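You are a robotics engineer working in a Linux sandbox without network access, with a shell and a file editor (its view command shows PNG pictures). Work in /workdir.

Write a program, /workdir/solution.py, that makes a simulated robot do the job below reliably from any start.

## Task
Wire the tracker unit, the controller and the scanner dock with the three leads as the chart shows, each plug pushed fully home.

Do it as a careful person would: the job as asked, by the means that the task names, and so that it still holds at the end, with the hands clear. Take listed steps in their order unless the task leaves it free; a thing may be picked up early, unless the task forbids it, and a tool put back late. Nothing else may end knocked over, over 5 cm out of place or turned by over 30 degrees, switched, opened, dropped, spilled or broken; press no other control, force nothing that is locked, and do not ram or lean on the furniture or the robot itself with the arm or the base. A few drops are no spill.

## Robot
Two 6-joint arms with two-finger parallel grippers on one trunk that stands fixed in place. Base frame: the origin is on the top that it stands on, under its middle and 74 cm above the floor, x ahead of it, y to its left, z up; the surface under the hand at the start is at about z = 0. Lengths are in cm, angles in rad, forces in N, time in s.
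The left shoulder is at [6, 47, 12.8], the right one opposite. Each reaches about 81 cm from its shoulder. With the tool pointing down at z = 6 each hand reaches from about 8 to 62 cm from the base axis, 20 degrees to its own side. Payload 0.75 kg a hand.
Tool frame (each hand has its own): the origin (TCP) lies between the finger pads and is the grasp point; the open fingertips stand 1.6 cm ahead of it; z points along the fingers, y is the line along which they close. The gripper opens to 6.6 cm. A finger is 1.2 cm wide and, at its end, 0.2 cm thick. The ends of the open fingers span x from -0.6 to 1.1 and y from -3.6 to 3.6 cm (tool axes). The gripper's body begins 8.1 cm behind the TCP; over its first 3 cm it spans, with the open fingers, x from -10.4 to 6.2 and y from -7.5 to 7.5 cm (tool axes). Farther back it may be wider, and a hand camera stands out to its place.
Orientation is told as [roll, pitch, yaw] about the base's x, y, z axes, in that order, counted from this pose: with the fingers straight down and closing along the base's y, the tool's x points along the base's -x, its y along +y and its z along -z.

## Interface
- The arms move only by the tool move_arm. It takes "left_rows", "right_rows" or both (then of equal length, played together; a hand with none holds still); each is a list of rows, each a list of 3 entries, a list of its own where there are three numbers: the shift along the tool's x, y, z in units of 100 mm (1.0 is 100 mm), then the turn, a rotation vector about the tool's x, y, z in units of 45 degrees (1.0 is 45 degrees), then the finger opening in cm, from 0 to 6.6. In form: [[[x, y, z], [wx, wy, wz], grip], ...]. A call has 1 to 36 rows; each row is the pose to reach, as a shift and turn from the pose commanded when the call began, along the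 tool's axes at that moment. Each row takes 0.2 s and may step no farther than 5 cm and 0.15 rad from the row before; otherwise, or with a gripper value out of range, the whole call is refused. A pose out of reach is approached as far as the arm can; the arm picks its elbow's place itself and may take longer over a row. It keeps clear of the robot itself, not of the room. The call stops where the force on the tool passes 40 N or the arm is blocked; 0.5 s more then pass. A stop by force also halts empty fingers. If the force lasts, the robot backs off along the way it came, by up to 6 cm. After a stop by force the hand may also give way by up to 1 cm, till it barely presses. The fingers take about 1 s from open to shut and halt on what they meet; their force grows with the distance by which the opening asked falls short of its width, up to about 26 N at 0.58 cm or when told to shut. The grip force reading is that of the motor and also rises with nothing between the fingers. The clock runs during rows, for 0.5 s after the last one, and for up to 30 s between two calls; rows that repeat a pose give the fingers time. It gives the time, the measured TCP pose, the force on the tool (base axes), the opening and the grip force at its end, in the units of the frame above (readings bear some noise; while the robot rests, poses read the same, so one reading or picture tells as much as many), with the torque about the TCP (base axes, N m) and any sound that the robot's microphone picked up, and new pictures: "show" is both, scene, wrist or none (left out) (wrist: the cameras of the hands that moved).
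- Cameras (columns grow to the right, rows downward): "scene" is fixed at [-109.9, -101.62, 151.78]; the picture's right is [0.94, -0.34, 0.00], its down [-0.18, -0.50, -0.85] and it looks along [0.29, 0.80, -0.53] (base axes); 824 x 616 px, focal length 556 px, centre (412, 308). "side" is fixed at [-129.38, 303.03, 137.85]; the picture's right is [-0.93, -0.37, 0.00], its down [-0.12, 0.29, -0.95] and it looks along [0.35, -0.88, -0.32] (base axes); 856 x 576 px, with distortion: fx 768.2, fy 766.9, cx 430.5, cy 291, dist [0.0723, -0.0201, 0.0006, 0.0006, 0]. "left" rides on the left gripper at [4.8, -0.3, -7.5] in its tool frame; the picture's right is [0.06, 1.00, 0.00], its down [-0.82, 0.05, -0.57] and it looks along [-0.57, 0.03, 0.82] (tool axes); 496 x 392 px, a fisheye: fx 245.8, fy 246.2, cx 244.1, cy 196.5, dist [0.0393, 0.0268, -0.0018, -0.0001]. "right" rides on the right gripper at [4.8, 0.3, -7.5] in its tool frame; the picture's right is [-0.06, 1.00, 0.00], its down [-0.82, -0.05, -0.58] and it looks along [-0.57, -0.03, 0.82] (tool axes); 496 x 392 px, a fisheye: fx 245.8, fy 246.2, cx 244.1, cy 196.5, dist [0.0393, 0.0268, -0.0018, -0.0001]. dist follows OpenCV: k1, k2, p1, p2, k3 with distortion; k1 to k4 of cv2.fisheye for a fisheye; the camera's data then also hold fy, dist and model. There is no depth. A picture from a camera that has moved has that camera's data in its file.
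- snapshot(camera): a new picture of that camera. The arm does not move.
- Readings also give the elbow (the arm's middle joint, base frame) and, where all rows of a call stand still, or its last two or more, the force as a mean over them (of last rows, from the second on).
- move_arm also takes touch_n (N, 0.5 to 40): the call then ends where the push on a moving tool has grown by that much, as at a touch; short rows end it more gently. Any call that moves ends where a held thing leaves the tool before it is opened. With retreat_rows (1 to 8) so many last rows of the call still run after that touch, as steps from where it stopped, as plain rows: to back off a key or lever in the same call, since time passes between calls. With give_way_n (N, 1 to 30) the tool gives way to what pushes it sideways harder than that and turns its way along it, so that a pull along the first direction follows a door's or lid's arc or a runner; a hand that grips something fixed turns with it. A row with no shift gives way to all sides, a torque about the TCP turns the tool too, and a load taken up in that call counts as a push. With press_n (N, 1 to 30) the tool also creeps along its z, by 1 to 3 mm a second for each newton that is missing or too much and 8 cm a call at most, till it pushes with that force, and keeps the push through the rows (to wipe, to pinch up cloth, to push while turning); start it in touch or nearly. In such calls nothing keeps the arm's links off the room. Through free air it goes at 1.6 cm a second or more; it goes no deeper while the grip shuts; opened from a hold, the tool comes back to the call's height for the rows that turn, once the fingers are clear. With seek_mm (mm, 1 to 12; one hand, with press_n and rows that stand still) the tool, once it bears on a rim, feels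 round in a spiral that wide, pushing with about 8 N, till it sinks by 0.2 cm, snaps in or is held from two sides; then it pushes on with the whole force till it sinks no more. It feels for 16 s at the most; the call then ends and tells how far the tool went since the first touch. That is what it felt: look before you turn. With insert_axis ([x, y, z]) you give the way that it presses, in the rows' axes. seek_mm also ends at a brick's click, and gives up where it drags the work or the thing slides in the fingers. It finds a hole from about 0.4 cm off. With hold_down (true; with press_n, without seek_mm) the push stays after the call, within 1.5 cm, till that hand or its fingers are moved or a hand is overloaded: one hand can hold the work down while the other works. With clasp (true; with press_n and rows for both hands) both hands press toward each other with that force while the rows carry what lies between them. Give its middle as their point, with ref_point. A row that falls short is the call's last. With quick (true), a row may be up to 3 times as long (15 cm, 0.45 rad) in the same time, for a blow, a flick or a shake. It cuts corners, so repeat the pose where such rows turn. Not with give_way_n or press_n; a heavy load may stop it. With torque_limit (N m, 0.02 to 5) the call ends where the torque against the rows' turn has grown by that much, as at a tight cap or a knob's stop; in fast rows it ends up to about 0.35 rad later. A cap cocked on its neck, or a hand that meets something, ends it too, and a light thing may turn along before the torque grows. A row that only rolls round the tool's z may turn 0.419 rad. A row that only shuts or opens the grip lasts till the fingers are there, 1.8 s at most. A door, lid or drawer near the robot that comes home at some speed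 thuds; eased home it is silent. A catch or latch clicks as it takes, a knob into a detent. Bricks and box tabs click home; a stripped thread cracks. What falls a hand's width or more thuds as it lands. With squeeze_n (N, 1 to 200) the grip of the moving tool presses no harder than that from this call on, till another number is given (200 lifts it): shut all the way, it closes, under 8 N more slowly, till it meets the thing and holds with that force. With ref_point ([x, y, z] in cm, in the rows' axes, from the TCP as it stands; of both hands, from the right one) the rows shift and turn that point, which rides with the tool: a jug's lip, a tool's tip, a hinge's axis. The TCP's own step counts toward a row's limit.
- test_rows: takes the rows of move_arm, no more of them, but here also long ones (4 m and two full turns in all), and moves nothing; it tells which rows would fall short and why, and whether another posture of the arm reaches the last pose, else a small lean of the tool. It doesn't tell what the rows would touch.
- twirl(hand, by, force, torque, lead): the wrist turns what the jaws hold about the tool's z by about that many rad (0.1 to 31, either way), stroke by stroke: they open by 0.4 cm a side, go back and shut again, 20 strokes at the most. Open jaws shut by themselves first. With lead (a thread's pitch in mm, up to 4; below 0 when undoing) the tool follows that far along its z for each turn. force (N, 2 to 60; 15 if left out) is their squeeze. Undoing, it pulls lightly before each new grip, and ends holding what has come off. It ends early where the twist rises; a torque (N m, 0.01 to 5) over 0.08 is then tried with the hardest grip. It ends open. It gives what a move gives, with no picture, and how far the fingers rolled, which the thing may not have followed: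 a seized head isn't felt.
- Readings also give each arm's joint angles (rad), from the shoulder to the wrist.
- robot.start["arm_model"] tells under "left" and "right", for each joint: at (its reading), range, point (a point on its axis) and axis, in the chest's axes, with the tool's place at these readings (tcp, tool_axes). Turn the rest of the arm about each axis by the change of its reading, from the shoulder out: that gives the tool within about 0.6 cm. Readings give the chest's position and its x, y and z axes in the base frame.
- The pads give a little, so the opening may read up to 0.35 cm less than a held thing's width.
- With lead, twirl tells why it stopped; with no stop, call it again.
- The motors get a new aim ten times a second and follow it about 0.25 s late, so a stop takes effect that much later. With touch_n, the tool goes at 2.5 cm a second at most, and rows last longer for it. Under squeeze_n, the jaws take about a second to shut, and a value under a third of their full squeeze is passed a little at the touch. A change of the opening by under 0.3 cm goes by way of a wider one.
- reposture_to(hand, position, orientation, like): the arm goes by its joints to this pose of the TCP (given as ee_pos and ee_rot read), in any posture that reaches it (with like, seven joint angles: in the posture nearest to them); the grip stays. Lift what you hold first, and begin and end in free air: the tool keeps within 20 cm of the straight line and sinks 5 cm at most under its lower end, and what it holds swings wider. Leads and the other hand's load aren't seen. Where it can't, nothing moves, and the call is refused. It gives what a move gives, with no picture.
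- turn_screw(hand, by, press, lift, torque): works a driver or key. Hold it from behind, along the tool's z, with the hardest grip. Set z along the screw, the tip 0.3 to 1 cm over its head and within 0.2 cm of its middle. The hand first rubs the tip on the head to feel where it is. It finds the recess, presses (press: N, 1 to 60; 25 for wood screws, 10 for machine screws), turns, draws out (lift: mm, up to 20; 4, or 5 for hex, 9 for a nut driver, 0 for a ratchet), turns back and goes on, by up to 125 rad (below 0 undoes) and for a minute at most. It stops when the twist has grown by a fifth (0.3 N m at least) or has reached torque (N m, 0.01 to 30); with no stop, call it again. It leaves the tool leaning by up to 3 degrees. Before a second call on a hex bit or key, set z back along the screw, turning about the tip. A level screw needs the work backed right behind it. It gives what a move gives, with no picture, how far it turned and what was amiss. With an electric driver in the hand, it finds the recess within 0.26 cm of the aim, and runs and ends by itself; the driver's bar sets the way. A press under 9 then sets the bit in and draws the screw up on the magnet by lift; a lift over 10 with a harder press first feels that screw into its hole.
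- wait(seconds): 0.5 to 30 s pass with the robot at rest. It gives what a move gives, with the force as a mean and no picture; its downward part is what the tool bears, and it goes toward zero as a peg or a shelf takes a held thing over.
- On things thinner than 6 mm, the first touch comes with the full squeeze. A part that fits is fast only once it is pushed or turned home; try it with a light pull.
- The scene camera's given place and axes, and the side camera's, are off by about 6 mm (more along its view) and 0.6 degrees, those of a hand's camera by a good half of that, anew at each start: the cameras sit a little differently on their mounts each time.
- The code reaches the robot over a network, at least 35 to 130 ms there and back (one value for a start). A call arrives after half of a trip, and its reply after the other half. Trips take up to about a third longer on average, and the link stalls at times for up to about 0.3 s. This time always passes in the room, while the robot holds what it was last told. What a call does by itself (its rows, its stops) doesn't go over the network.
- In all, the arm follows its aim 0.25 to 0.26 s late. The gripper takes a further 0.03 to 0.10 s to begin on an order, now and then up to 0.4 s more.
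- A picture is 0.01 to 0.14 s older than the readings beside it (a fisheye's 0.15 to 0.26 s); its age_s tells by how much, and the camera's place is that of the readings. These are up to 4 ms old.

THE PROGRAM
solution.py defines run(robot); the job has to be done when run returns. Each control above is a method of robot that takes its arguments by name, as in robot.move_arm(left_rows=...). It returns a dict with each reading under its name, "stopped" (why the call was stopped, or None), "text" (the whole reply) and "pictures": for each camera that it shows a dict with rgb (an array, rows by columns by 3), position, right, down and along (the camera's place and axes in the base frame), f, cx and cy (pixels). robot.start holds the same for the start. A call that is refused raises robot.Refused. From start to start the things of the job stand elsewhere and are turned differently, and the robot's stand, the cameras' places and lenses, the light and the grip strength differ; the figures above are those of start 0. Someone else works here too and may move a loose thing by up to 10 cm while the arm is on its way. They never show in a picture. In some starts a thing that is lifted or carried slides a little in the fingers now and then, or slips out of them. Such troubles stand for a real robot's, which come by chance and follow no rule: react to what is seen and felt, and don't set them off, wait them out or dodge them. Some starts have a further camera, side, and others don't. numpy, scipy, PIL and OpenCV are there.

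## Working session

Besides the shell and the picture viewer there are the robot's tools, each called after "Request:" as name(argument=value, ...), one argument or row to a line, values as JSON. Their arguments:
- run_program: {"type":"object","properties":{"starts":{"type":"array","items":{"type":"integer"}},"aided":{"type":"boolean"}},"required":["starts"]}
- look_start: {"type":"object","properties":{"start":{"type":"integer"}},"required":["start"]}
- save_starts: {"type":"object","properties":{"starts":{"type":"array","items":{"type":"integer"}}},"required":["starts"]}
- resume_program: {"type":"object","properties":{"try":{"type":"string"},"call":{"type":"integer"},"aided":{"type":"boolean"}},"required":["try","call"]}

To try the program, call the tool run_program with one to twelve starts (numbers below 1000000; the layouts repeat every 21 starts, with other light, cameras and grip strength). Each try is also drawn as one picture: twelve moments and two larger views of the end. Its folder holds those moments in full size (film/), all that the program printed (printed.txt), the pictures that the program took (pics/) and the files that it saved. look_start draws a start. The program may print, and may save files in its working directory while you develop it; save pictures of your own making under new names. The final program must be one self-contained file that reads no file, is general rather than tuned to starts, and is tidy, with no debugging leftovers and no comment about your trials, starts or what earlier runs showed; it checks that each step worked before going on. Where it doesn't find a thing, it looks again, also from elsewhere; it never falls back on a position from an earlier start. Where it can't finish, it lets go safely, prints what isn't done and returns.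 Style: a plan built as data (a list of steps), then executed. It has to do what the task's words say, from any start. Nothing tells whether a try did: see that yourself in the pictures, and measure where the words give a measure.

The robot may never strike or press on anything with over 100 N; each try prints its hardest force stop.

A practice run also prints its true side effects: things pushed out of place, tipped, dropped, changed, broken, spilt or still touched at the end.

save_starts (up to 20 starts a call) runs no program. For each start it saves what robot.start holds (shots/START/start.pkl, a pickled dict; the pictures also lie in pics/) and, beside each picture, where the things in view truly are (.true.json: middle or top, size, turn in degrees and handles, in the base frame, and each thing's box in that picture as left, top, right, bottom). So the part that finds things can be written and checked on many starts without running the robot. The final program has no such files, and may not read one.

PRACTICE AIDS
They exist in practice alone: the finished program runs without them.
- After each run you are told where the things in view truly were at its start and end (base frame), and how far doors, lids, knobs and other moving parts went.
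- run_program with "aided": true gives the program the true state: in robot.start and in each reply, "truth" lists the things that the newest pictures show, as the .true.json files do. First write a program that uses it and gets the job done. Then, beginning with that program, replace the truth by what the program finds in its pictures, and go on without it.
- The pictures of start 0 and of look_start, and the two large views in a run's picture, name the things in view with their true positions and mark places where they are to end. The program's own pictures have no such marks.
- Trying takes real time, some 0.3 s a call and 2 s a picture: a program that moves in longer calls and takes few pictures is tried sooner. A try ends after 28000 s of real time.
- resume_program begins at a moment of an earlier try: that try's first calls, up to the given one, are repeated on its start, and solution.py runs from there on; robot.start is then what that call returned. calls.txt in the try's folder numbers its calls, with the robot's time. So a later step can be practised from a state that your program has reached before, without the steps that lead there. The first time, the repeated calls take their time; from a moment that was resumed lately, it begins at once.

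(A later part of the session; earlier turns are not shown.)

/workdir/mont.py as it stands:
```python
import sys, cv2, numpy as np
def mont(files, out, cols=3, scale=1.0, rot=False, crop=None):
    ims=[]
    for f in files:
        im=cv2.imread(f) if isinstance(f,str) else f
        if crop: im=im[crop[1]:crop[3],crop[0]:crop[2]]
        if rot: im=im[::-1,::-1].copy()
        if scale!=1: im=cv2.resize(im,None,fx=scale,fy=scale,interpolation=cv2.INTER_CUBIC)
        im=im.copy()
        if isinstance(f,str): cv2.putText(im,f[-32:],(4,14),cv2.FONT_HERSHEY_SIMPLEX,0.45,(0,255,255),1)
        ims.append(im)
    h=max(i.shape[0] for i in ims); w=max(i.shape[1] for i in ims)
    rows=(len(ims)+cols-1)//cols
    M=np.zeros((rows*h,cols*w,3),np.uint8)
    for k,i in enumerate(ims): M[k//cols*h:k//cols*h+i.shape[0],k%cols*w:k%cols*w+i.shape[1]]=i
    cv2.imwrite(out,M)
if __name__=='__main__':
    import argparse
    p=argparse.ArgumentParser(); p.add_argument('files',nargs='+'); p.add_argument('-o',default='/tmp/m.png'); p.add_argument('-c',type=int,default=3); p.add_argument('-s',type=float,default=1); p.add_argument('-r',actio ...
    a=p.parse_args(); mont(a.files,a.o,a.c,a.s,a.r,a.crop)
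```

View /tmp/b.png

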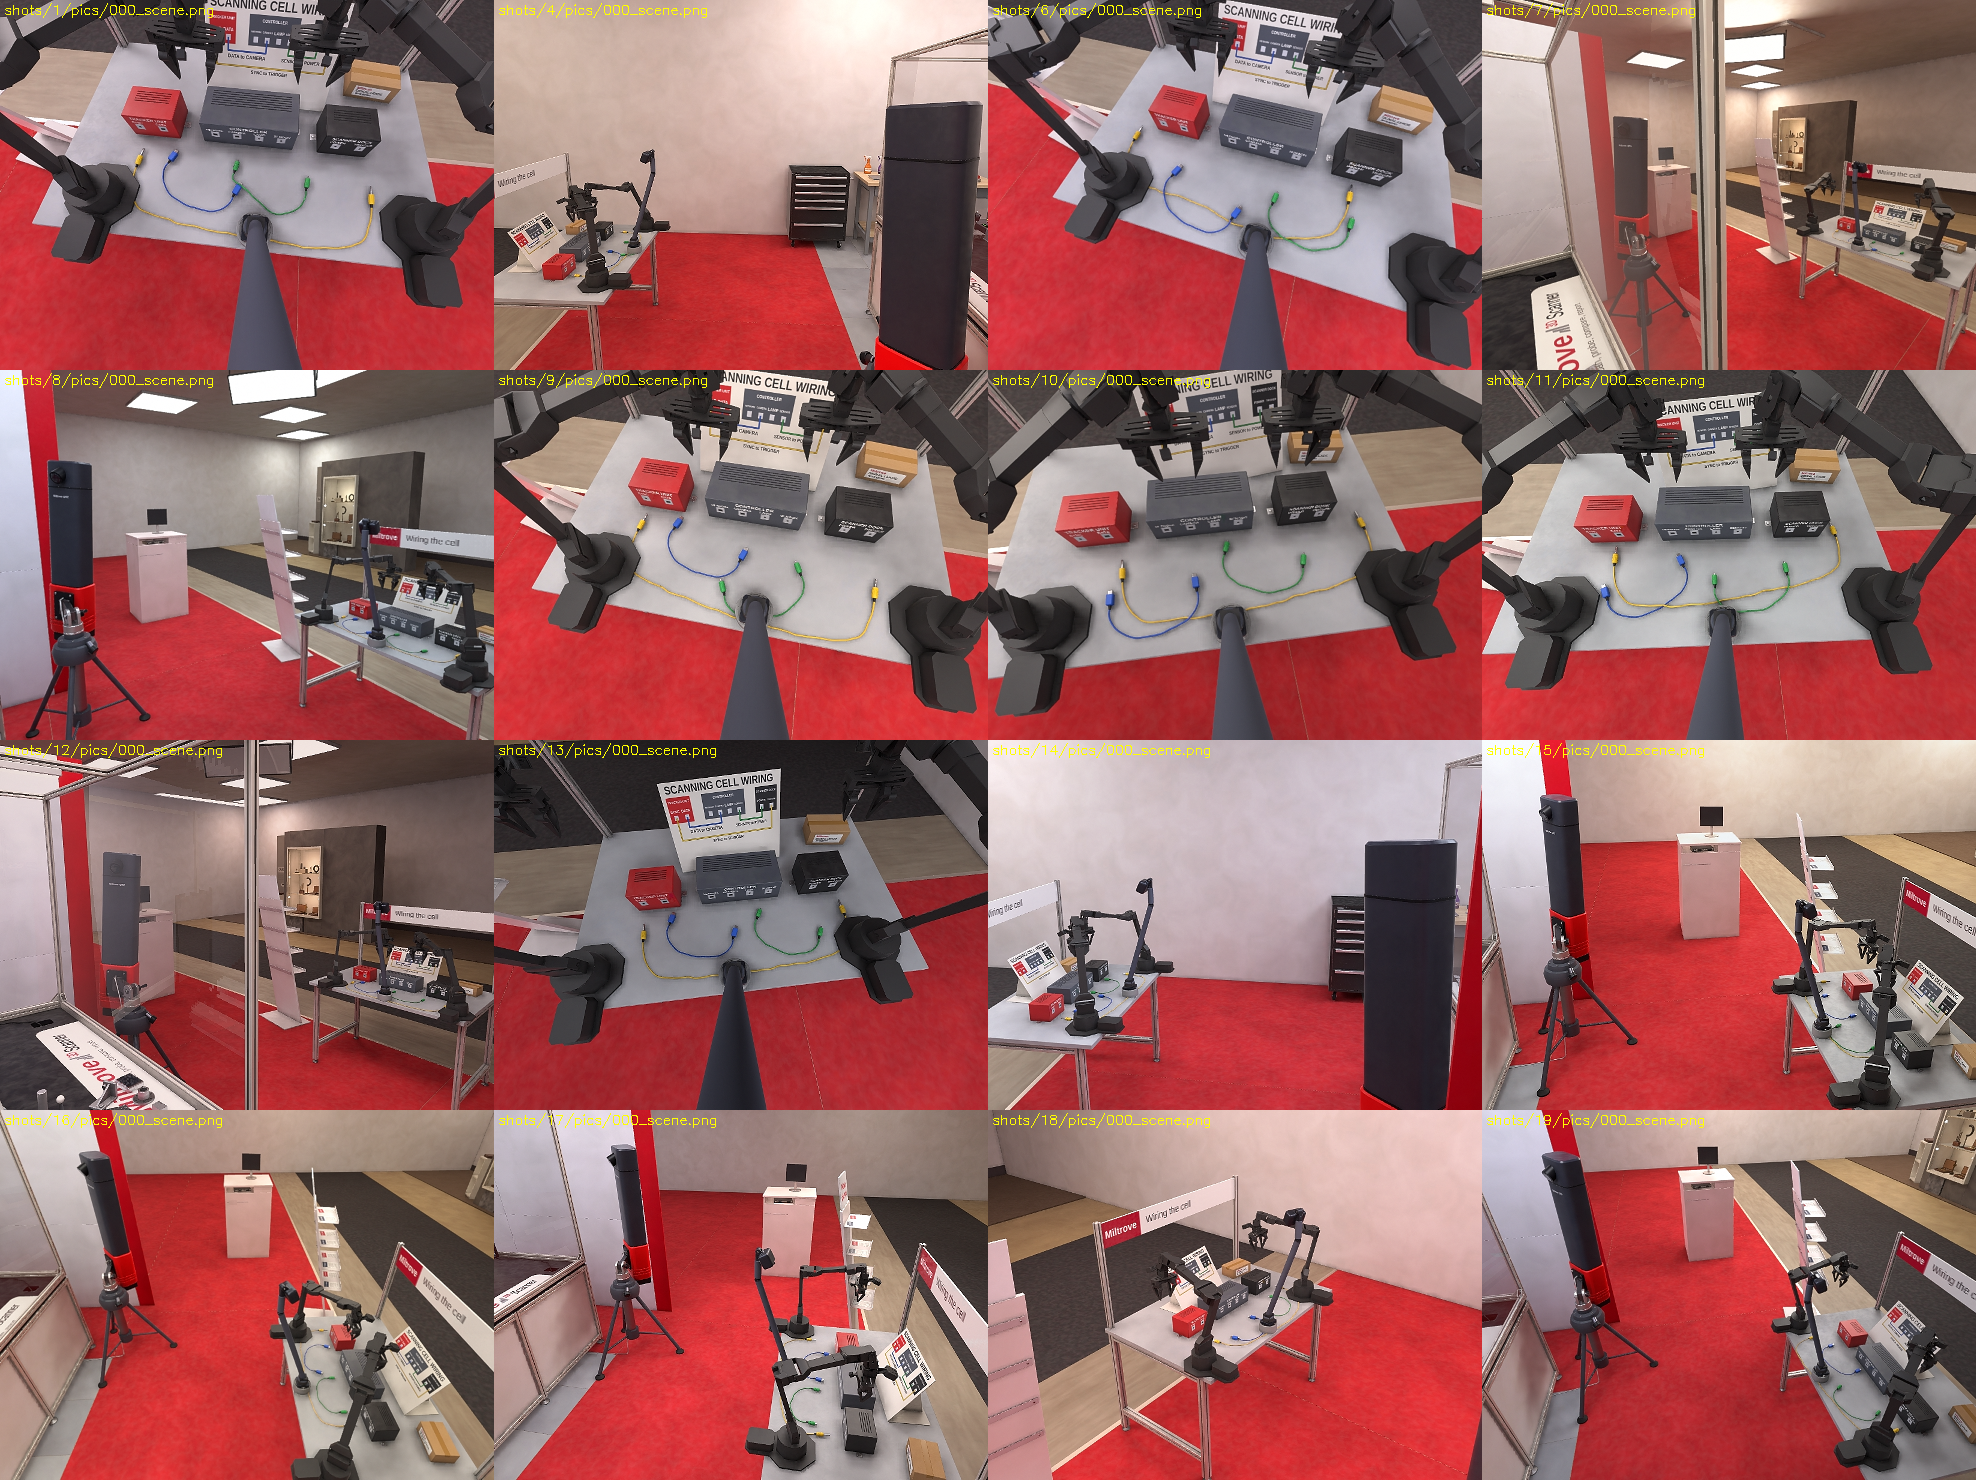

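View /tmp/a.png

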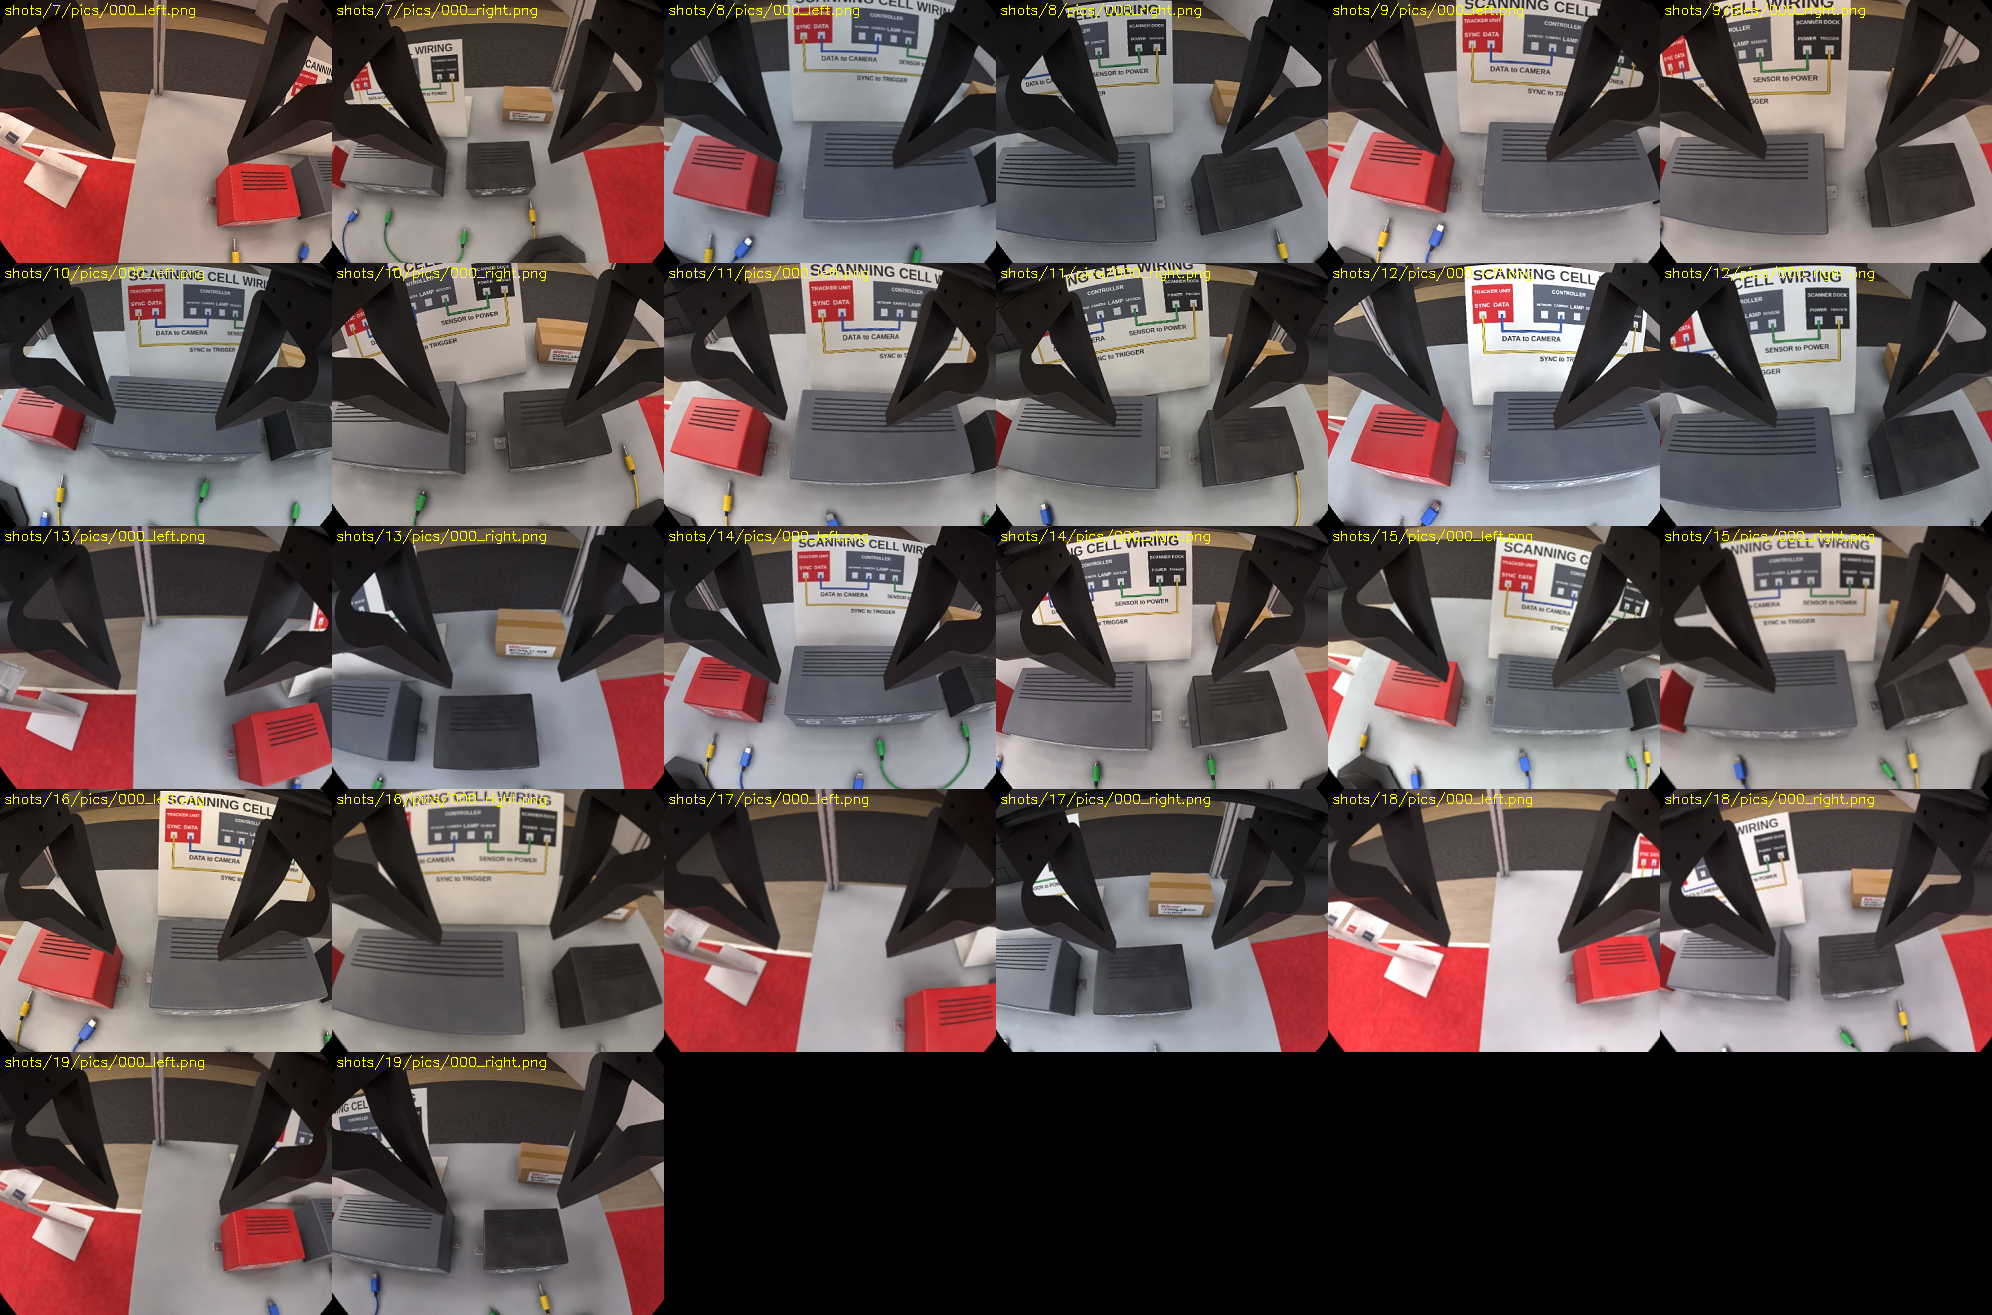

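```bash
cd /workdir; cat > solution.py <<'E'
import numpy as np, pickle
from scipy.spatial.transform import Rotation as Rot
R0=np.diag([-1.,1,-1])
def rpy(r,p,y): return Rot.from_euler('xyz',[r,p,y]).as_matrix()@R0
def run(robot):
    st={'r':robot.start}
    def pose(h): return np.array(st['r'][h+'_ee_pos']), rpy(*st['r'][h+'_ee_rot'])
    def rows(h,p,R,g,n=None):
        p0,Rc=pose(h); d=Rc.T@(np.array(p)-p0); w=Rot.from_matrix(Rc.T@R).as_rotvec()
        n=n or int(max(np.linalg.norm(d)/3,np.linalg.norm(w)/0.12))+1
        return [[list(d*k/n/10),list(w*k/n/(np.pi/4)),g] for k in list(range(1,n+1))+[n,n]]
    def go(h,p,R,g=6.6,show='wrist'):
        r=robot.move_arm(**{h+'_rows':rows(h,p,R,g)},show=show); st['r']=r
        print(h,p,np.round(Rot.from_matrix(R@R0).as_euler('xyz'),2),'->',r[h+'_ee_pos'],r[h+'_ee_rot'],r[h+'_ft_force'],r['stopped'],r['time_s'])
        return r
    go('left',[20,30,20],rpy(0,0,0))
    r=go('left',[20,32,12],rpy(0,-0.4,0))
    print(r['text']); print(r.get('truth'))
    go('left',[23,32,7],rpy(0,-0.4,0))
    go('left',[20,12,12],rpy(0,-0.4,0))
    go('left',[23,12,7],rpy(0,-0.4,0),1.6)
    go('left',[23,12,7],rpy(0,0,0),1.6)
    go('left',[20,30,20],rpy(0,0,0))
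    go('right',[20,-10,20],rpy(0,0,0))
    go('right',[22,-4,8],rpy(0,-0.4,0))
    go('right',[22,-27,8],rpy(0,-0.4,0))
    go('right',[20,-27,20],rpy(0,0,0))
E
```

```text
(no output)
```

Request:
run_program(
  starts=[1],
  aided=true,
)

```text
start 1: the program ran to its end; ended at 23 s after 11 calls; force stops 0; side effects: none; picture: runs/002_start1/film.png
truly, at the start (base frame, cm): blue lead middle [8.7, 20.9, 0.3]; blue plug middle [21.1, 28.8, 0.8], turned -112.0 degrees; blue plug middle [12.1, 6.6, 0.8], turned -112.0 degrees; green lead middle [10.3, -3.4, 0.9]; green plug middle [20.0, 7.9, 0.8], turned -98.0 degrees; green plug middle [16.7, -14.9, 0.8], turned -98.0 degrees; yellow lead middle [1.5, 3.4, 0.3]; yellow plug middle [19.5, 39.4, 0.8], turned -94.0 degrees; yellow plug middle [14.6, -34.5, 0.8], turned -94.0 degrees; wiring chart middle [55.5, 0.5, 13.3], turned -91.0 degrees; lead carton middle [59.0, -37.0, 3.5], turned -96.0 degrees
truly, at the end (base frame, cm): blue lead middle [8.7, 20.9, 0.3]; blue plug middle [21.1, 28.8, 0.8], turned -112.0 degrees; blue plug middle [12.1, 6.6, 0.8], turned -112.0 degrees; green lead middle [10.3, -3.4, 0.9]; green plug middle [20.0, 7.9, 0.8], turned -98.0 degrees; green plug middle [16.7, -14.9, 0.8], turned -98.0 degrees; yellow lead middle [1.5, 3.4, 0.3]; yellow plug middle [19.5, 39.4, 0.8], turned -94.0 degrees; yellow plug middle [14.6, -34.5, 0.8], turned -94.0 degrees; lead carton middle [59.0, -37.0, 3.5], turned -96.0 degrees
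pan, tilt: [0.134, 1.201]
[{'name': 'blue lead', 'centre': [8.7, 20.9, 0.3], 'corners': [[12.8, 30.1, 0.2], [5.1, 11.5, 0.2], [9.7, 7.6, 0.8], [18.8, 29.8, 0.8]], 'top_z': 0.8}, {'name': 'blue plug', 'centre': [21.1, 28.8, 0.8], 'size': [1.8, 1.6, 5.5], 'yaw': -112.0, 'tilt': 90, 'foot_top_z': [0.0, 1.6]}, {'name': 'blue plug', 'centre': [12.1, 6.6, 0.8], 'size': [1.8, 1.6, 5.5], 'yaw': -112.0, 'tilt': 90, 'foot_top_z': [0.0, 1.6]}, {'name': 'green lead', 'centre': [10.3, -3.4, 0.9], 'corners': [[15.2, 8.1, 0.8], [8.3, -12.1, 0.2], [14.3, -14.6, 0.8], [17.6, 8.2, 0.8]], 'top_z': 2.0}, {'name': 'green plug', 'centre': [20.0, 7.9, 0.8], 'size': [1.6, 1.6, 5.2], 'yaw': -98.0, 'tilt': 90, 'foot_top_z': [0.0, 1.6]}, {'name': 'green plug', 'centre': [16.7, -14.9, 0.8], 'size': [1.6, 1.6, 5.2], 'yaw': -98.0, 'tilt': 90, 'foot_top_z': [0.0, 1.6]}, {'name': 'yellow lead', 'centre': [1.5, 3.4, 0.3], 'corners': [[3.9, 36.0, 0.2], [0.9, -30.9, 0.2], [11.2, -34.3, 0.8], [16.1, 39.6, 0.8]], 'top_z': 0.8}, {'name': 'yellow plug', 'centre': [19.5, 39.4, 0.8], 'size': [1.6, 1.6, 7.2], 'yaw': -94.0, 'tilt': 90, 'foot_top_z': [0.0, 1.6]}, {'name': 'yellow plug', 'centre': [14.6, -34.5, 0.8], 'size': [1.6, 1.6, 7.2], 'yaw': -94.0, 'tilt': 90, 'foot_top_z': [0.0, 1.6]}, {'name': 'wiring chart', 'centre': [55.5, 0.5, 13.3], 'size': [42.0, 19.3, 26.5], 'yaw': -91.0, 'tilt': 0, 'foot_top_z': [0.0, 26.5]}, {'name': 'lead carton', 'centre': [59.0, -37.0, 3.5], 'size': [17.0, 11.0, 7.0], 'yaw': -96.0, 'tilt': 0, 'foot_top_z': [0.0, 7.0]}]
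left [23, 32, 7] [ 0.  -0.4  0. ] -> [22.89, 31.88, 6.94] [-0.007, -0.405, -0.002] [0.2, -0.5, 2.0] None 5.5
left [20, 12, 12] [ 0.  -0.4  0. ] -> [20.34, 12.51, 11.64] [0.019, -0.398, -0.009] [0.8, 3.9, -0.6] None 7.9
left [23, 12, 7] [ 0.  -0.4  0. ] -> [22.71, 11.53, 7.31] [-0.007, -0.4, 0.002] [-1.0, 1.5, 1.3] None 9.3
left [23, 12, 7] [0. 0. 0.] -> [22.77, 12.22, 6.75] [0.005, 0.004, -0.002] [-0.5, 5.3, -0.7] None 11.2
left [20, 30, 20] [0. 0. 0.] -> [20.13, 29.83, 19.89] [-0.005, 0.0, 0.005] [1.7, -2.9, 1.5] None 13.8
right [20, -10, 20] [0. 0. 0.] -> [20.0, -10.02, 19.66] [-0.01, 0.0, 0.006] [2.8, 5.1, 1.4] None 15.8
right [22, -4, 8] [ 0.  -0.4  0. ] -> [22.22, -3.91, 8.71] [0.021, -0.405, -0.018] [-0.5, 0.3, 1.5] None 17.8
right [22, -27, 8] [ 0.  -0.4  0. ] -> [21.9, -26.85, 8.0] [-0.005, -0.401, 0.007] [-0.2, 2.9, -0.5] None 20.4
right [20, -27, 20] [0. 0. 0.] -> [19.68, -27.52, 19.68] [-0.005, 0.005, 0.002] [-2.5, -1.8, -2.3] None 22.5
```

```bash
cd /workdir; ls runs/002_start1 runs/002_start1/pics runs/002_start1/film; cat runs/002_start1/calls.txt | cut -c1-300; head -30 runs/002_start1/printed.txt | cut -c1-400; python3 mont.py -r -c 4 -o /tmp/a.png $(ls runs/002_start1/pics/*.png | grep -v 000_)
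```

```text
runs/002_start1:
calls.txt
film
film.png
pics
printed.txt
solution.py

runs/002_start1/film:
00_0s.png
01_0s.png
02_6s.png
03_6s.png
04_6s.png
05_11s.png
06_11s.png
07_18s.png
08_18s.png
09_18s.png
10_23s.png
11_23s.png

runs/002_start1/pics:
000_left.json
000_left.png
000_right.json
000_right.png
000_scene.json
000_scene.png
000_side.json
000_side.png
001_left.json
001_left.png
002_left.json
002_left.png
003_left.json
003_left.png
005_left.json
005_left.png
006_left.json
006_left.png
007_left.json
007_left.png
009_left.json
009_left.png
010_right.json
010_right.png
011_right.json
011_right.png
013_right.json
013_right.png
014_right.json
014_right.png
1 2.3 s move_arm
2 4.1 s move_arm
3 5.5 s move_arm
4 7.9 s move_arm
5 9.3 s move_arm
6 11.2 s move_arm
7 13.8 s move_arm
8 15.8 s move_arm
9 17.8 s move_arm
10 20.4 s move_arm
11 22.5 s move_arm
left [20, 30, 20] [0. 0. 0.] -> [20.12, 29.71, 20.18] [-0.005, -0.007, -0.003] [0.3, -2.3, 1.3] None 2.3
left [20, 32, 12] [ 0.  -0.4  0. ] -> [19.94, 32.19, 12.01] [-0.003, -0.398, 0.007] [1.8, -1.8, 1.1] None 4.1
time_s: 4.1
left_ee_pos: [19.94, 32.19, 12.01]
left_ee_rot: [-0.003, -0.398, 0.007]
left_ft_force: [1.8, -1.8, 1.1]
left_mean force: [1.53, -1.96, 0.5]
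left_moment: [0.05, 0.06, -0.01]
left_finger_gap: 6.6
left_finger_force: 0.0
left_joint angles: [1.173, -0.602, 0.0, 2.529, -0.412, 1.089, 1.347]
left_elbow: [1.19, 58.1, 40.86]
right_ee_pos: [33.66, -10.31, 25.15]
right_ee_rot: [-0.017, 0.014, 0.006]
right_ft_force: [-2.0, -1.8, -0.4]
right_mean force: [-1.5, -1.98, -1.43]
right_moment: [0.06, -0.02, 0.01]
right_finger_gap: 6.6
right_finger_force: 0.0
right_joint angles: [0.925, 0.401, 0.0, 0.934, 0.002, 1.829, 0.918]
right_elbow: [16.52, -33.38, 38.35]
left joints allow a turn about the tool's z of: [4.363, -1.571]
chest position: [0.0, -0.0, 12.81]
chest axes: [[1.0, 0.0, 0.0], [0.0, 1.0, 0.0], [0.0, 0.0, 1.0]]
head pan, tilt: [0.134, 1.201]
[{'name': 'blue lead', 'centre': [8.7, 20.9, 0.3], 'corners': [[12.8, 30.1, 0.2], [5.1, 11.5, 0.2], [9.7, 7.6, 0.8], [18.8, 29.8, 0.8]], 'top_z': 0.8}, {'name': 'blue plug', 'centre': [21.1, 28.8, 0.8], 'size': [1.8, 1.6, 5.5], 'yaw': -112.0, 'tilt': 90, 'foot_top_z': [0.0, 1.6]}, {'name': 'blue plug', 'centre': [12.1, 6.6, 0.8], 'size': [1.8, 1.6, 5.5], 'yaw': -112.0, 'tilt': 90, 'foot_top_z': [0
left [23, 32, 7] [ 0.  -0.4  0. ] -> [22.89, 31.88, 6.94] [-0.007, -0.405, -0.002] [0.2, -0.5, 2.0] None 5.5
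left [20, 12, 12] [ 0.  -0.4  0. ] -> [20.34, 12.51, 11.64] [0.019, -0.398, -0.009] [0.8, 3.9, -0.6] None 7.9
left [23, 12, 7] [ 0.  -0.4  0. ] -> [22.71, 11.53, 7.31] [-0.007, -0.4, 0.002] [-1.0, 1.5, 1.3] None 9.3
left [23, 12, 7] [0. 0. 0.] -> [22.77, 12.22, 6.75] [0.005, 0.004, -0.002] [-0.5, 5.3, -0.7] None 11.2
```

View /tmp/a.png

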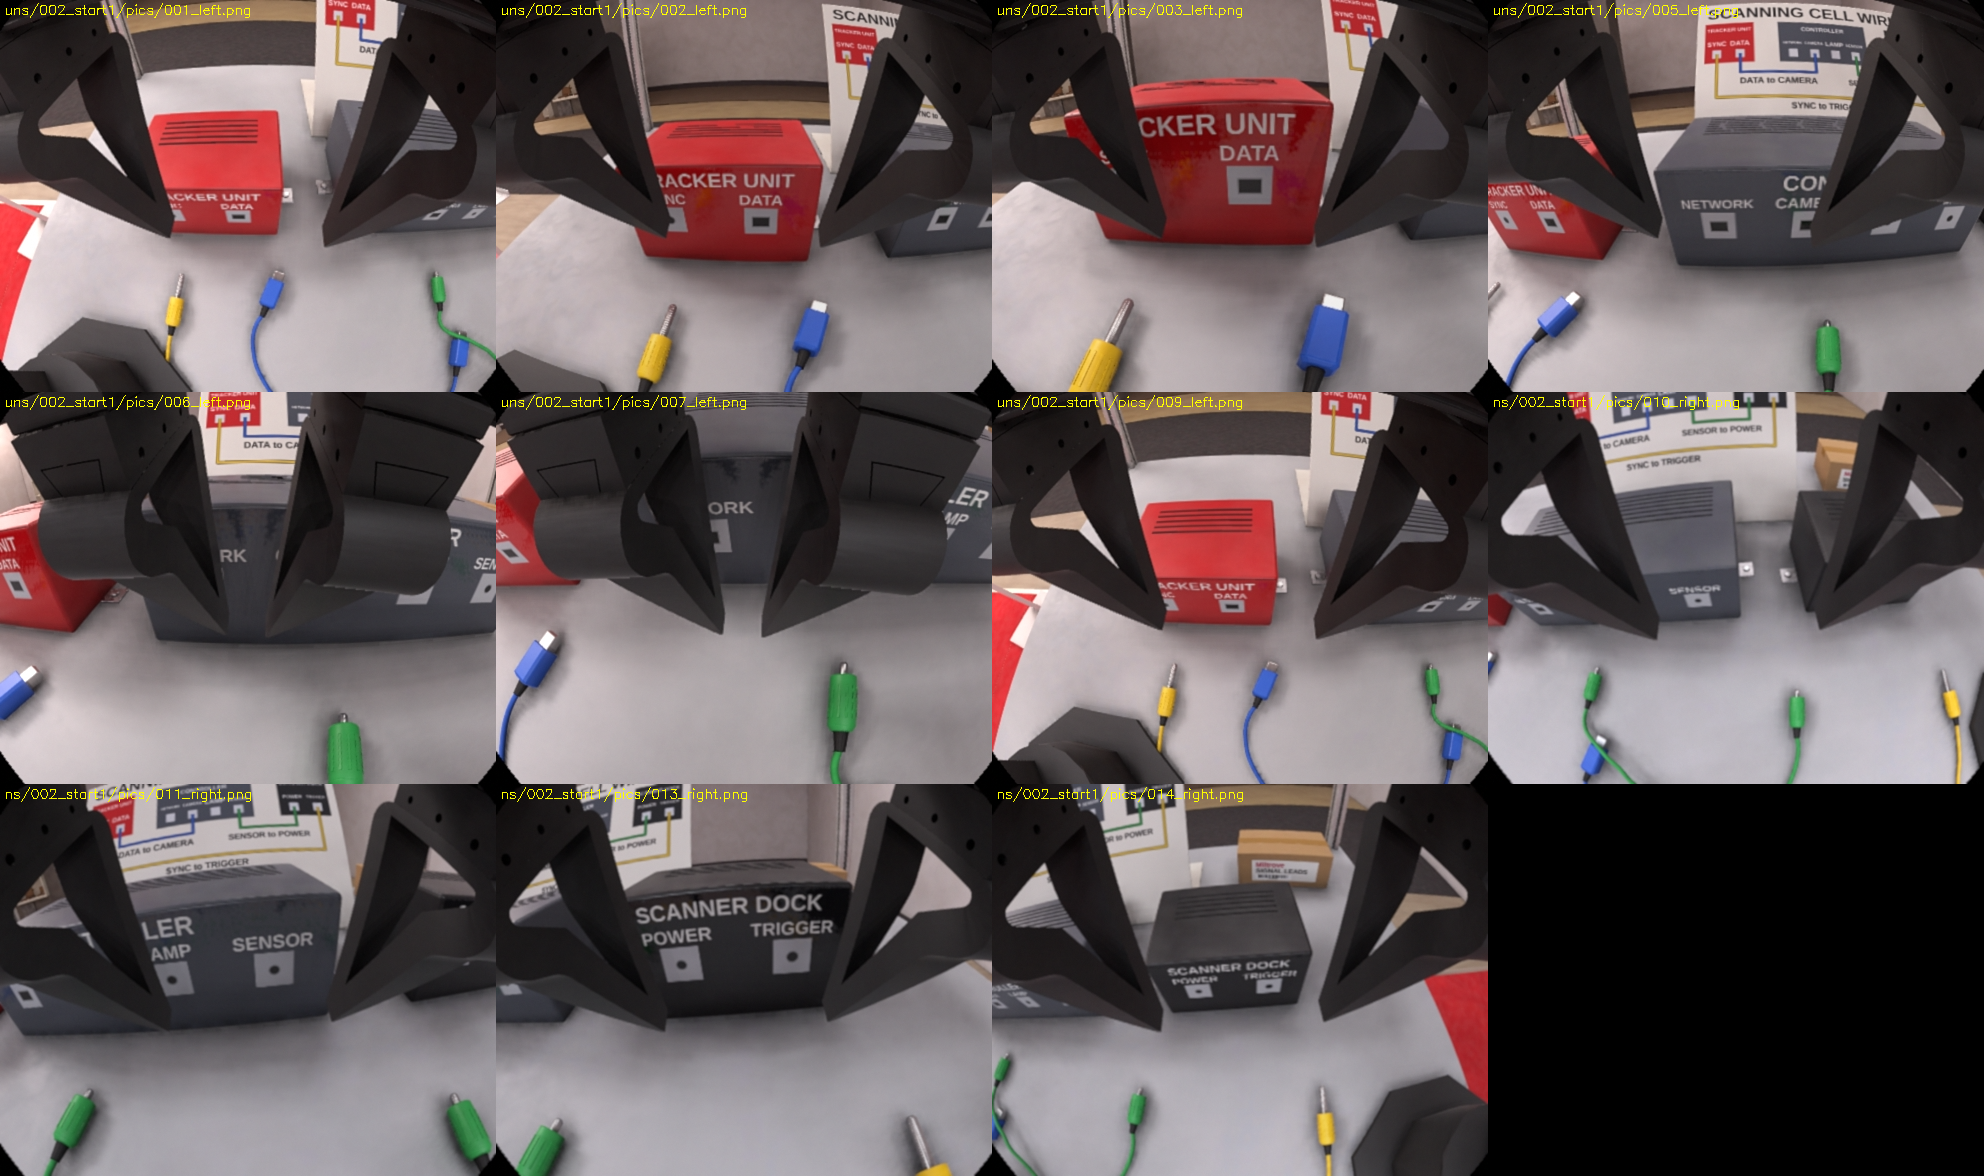

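View /workdir/runs/002_start1/film.png

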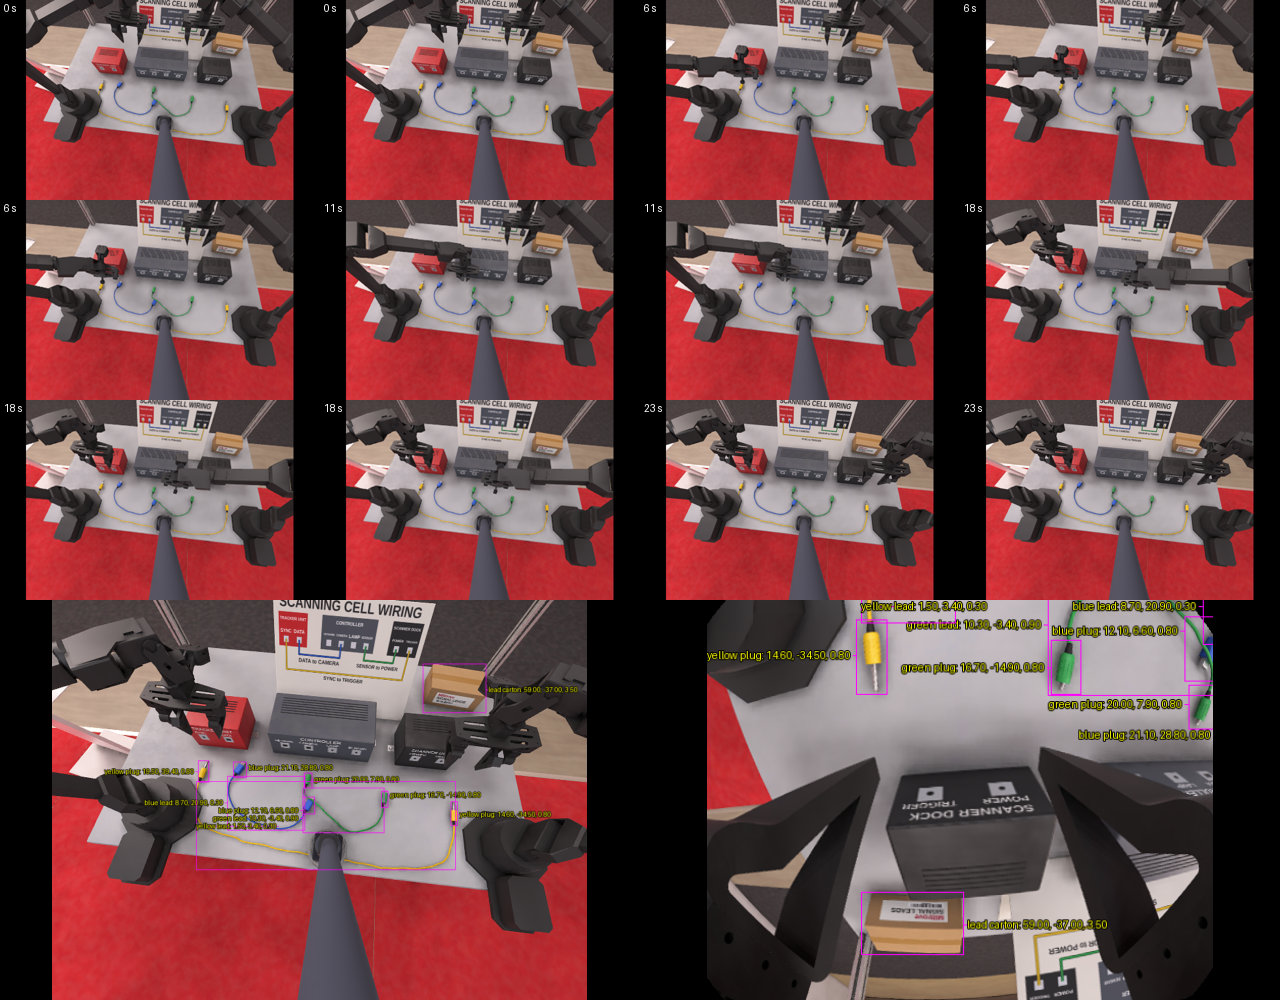

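```bash
cd /workdir; python3 mont.py -r -c 2 -s 2 -o /tmp/a.png runs/002_start1/pics/{003_left,007_left,011_right,013_right}.png
```

```text
(no output)
```

View /tmp/a.png

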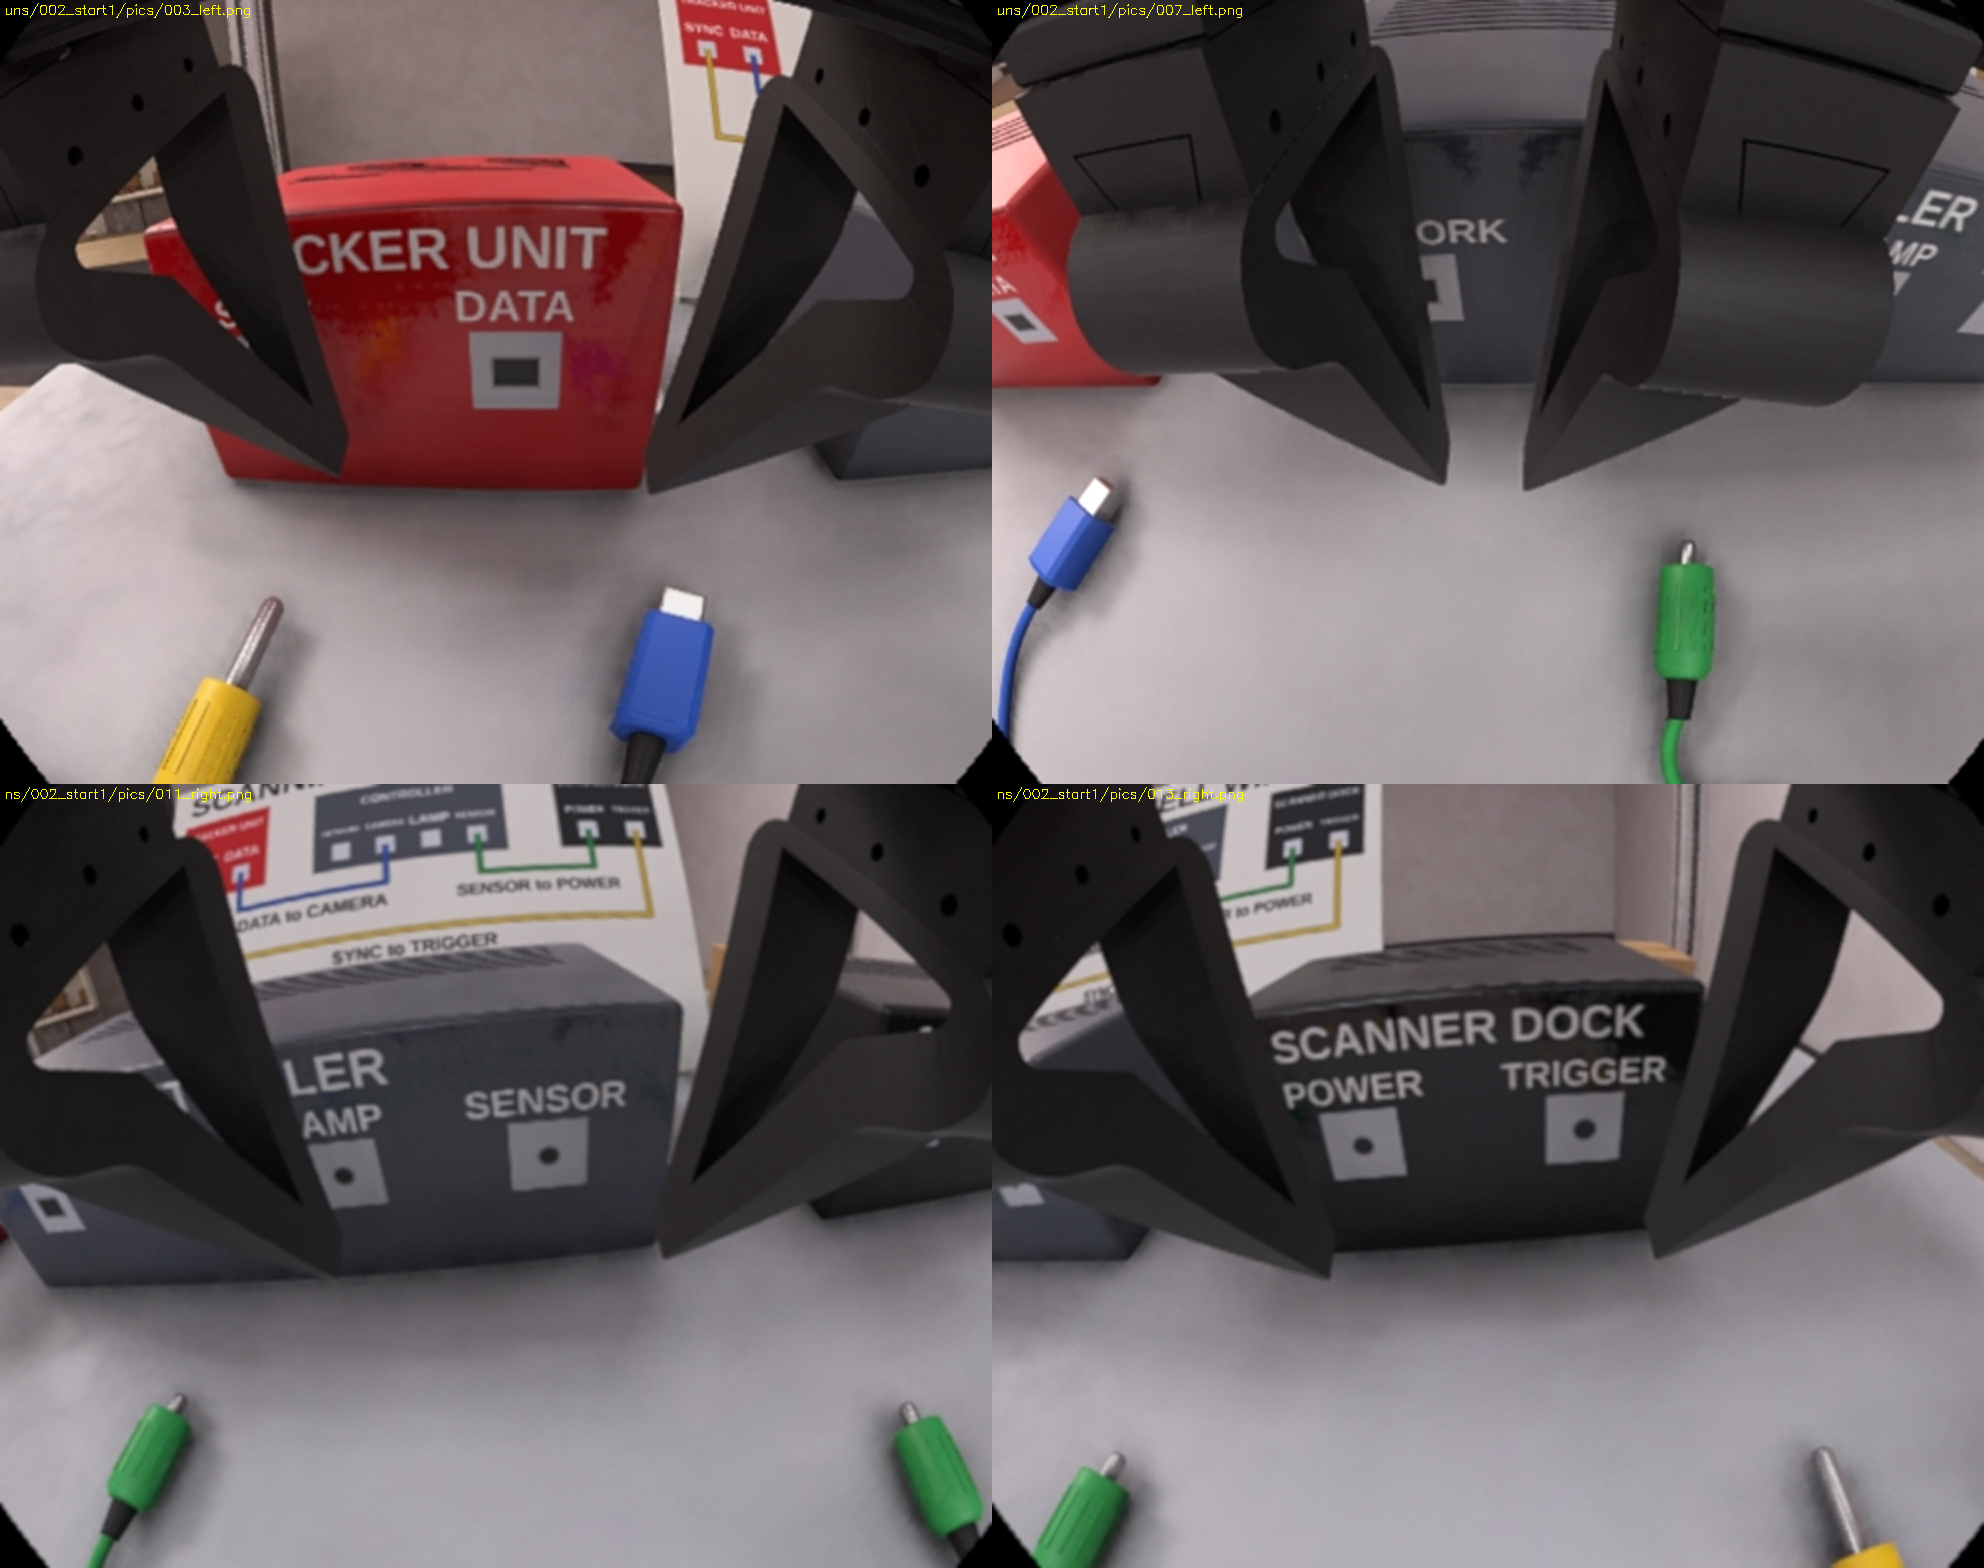

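```bash
cd /workdir; cat > solution.py <<'E'
import numpy as np, pickle
from scipy.spatial.transform import Rotation as Rot
R0=np.diag([-1.,1,-1])
def rpy(r,p,y): return Rot.from_euler('xyz',[r,p,y]).as_matrix()@R0
def run(robot):
    st={'r':robot.start}; log=[]
    def pose(h): return np.array(st['r'][h+'_ee_pos']), rpy(*st['r'][h+'_ee_rot'])
    def rows(h,p,R,g,n=None):
        p0,Rc=pose(h); d=Rc.T@(np.array(p)-p0); w=Rot.from_matrix(Rc.T@R).as_rotvec()
        n=n or int(max(np.linalg.norm(d)/3,np.linalg.norm(w)/0.12))+1
        return [[list(d*k/n/10),list(w*k/n/(np.pi/4)),g] for k in list(range(1,n+1))+[n,n]]
    def go(h,p,R,g=6.6,show='wrist'):
        r=robot.move_arm(**{h+'_rows':rows(h,p,R,g)},**({'show':show} if show else {})); st['r']=r
        print(h,p,np.round(Rot.from_matrix(R@R0).as_euler('xyz'),2),'->',r[h+'_ee_pos'],r[h+'_ee_rot'],r[h+'_ft_force'],r['stopped'],r['time_s'])
        if show: log.append((h,r))
        return r
    go('right',[22,-35,25],rpy(0,0,0),show=None)
    for h,s in (('left',1),('right',-1)):
        ys=[38,30,20,10,3] if s>0 else [-32,-24,-14,-4,4]
        go(h,[20,ys[0],24],rpy(0,0,0))
        for y in ys: go(h,[20,y,15],rpy(0,-0.3,0))
        for y in ys[::-1]: go(h,[23,y,7],rpy(0,-0.3,0))
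        go(h,[23,ys[1],7],rpy(0,-0.1,0.3))
        go(h,[23,ys[1],7],rpy(0.2,-0.1,-0.3))
        go(h,[22,35*s,25],rpy(0,0,0))
    pickle.dump((robot.start,log),open('log.pkl','wb'))
E
```

```text
(no output)
```

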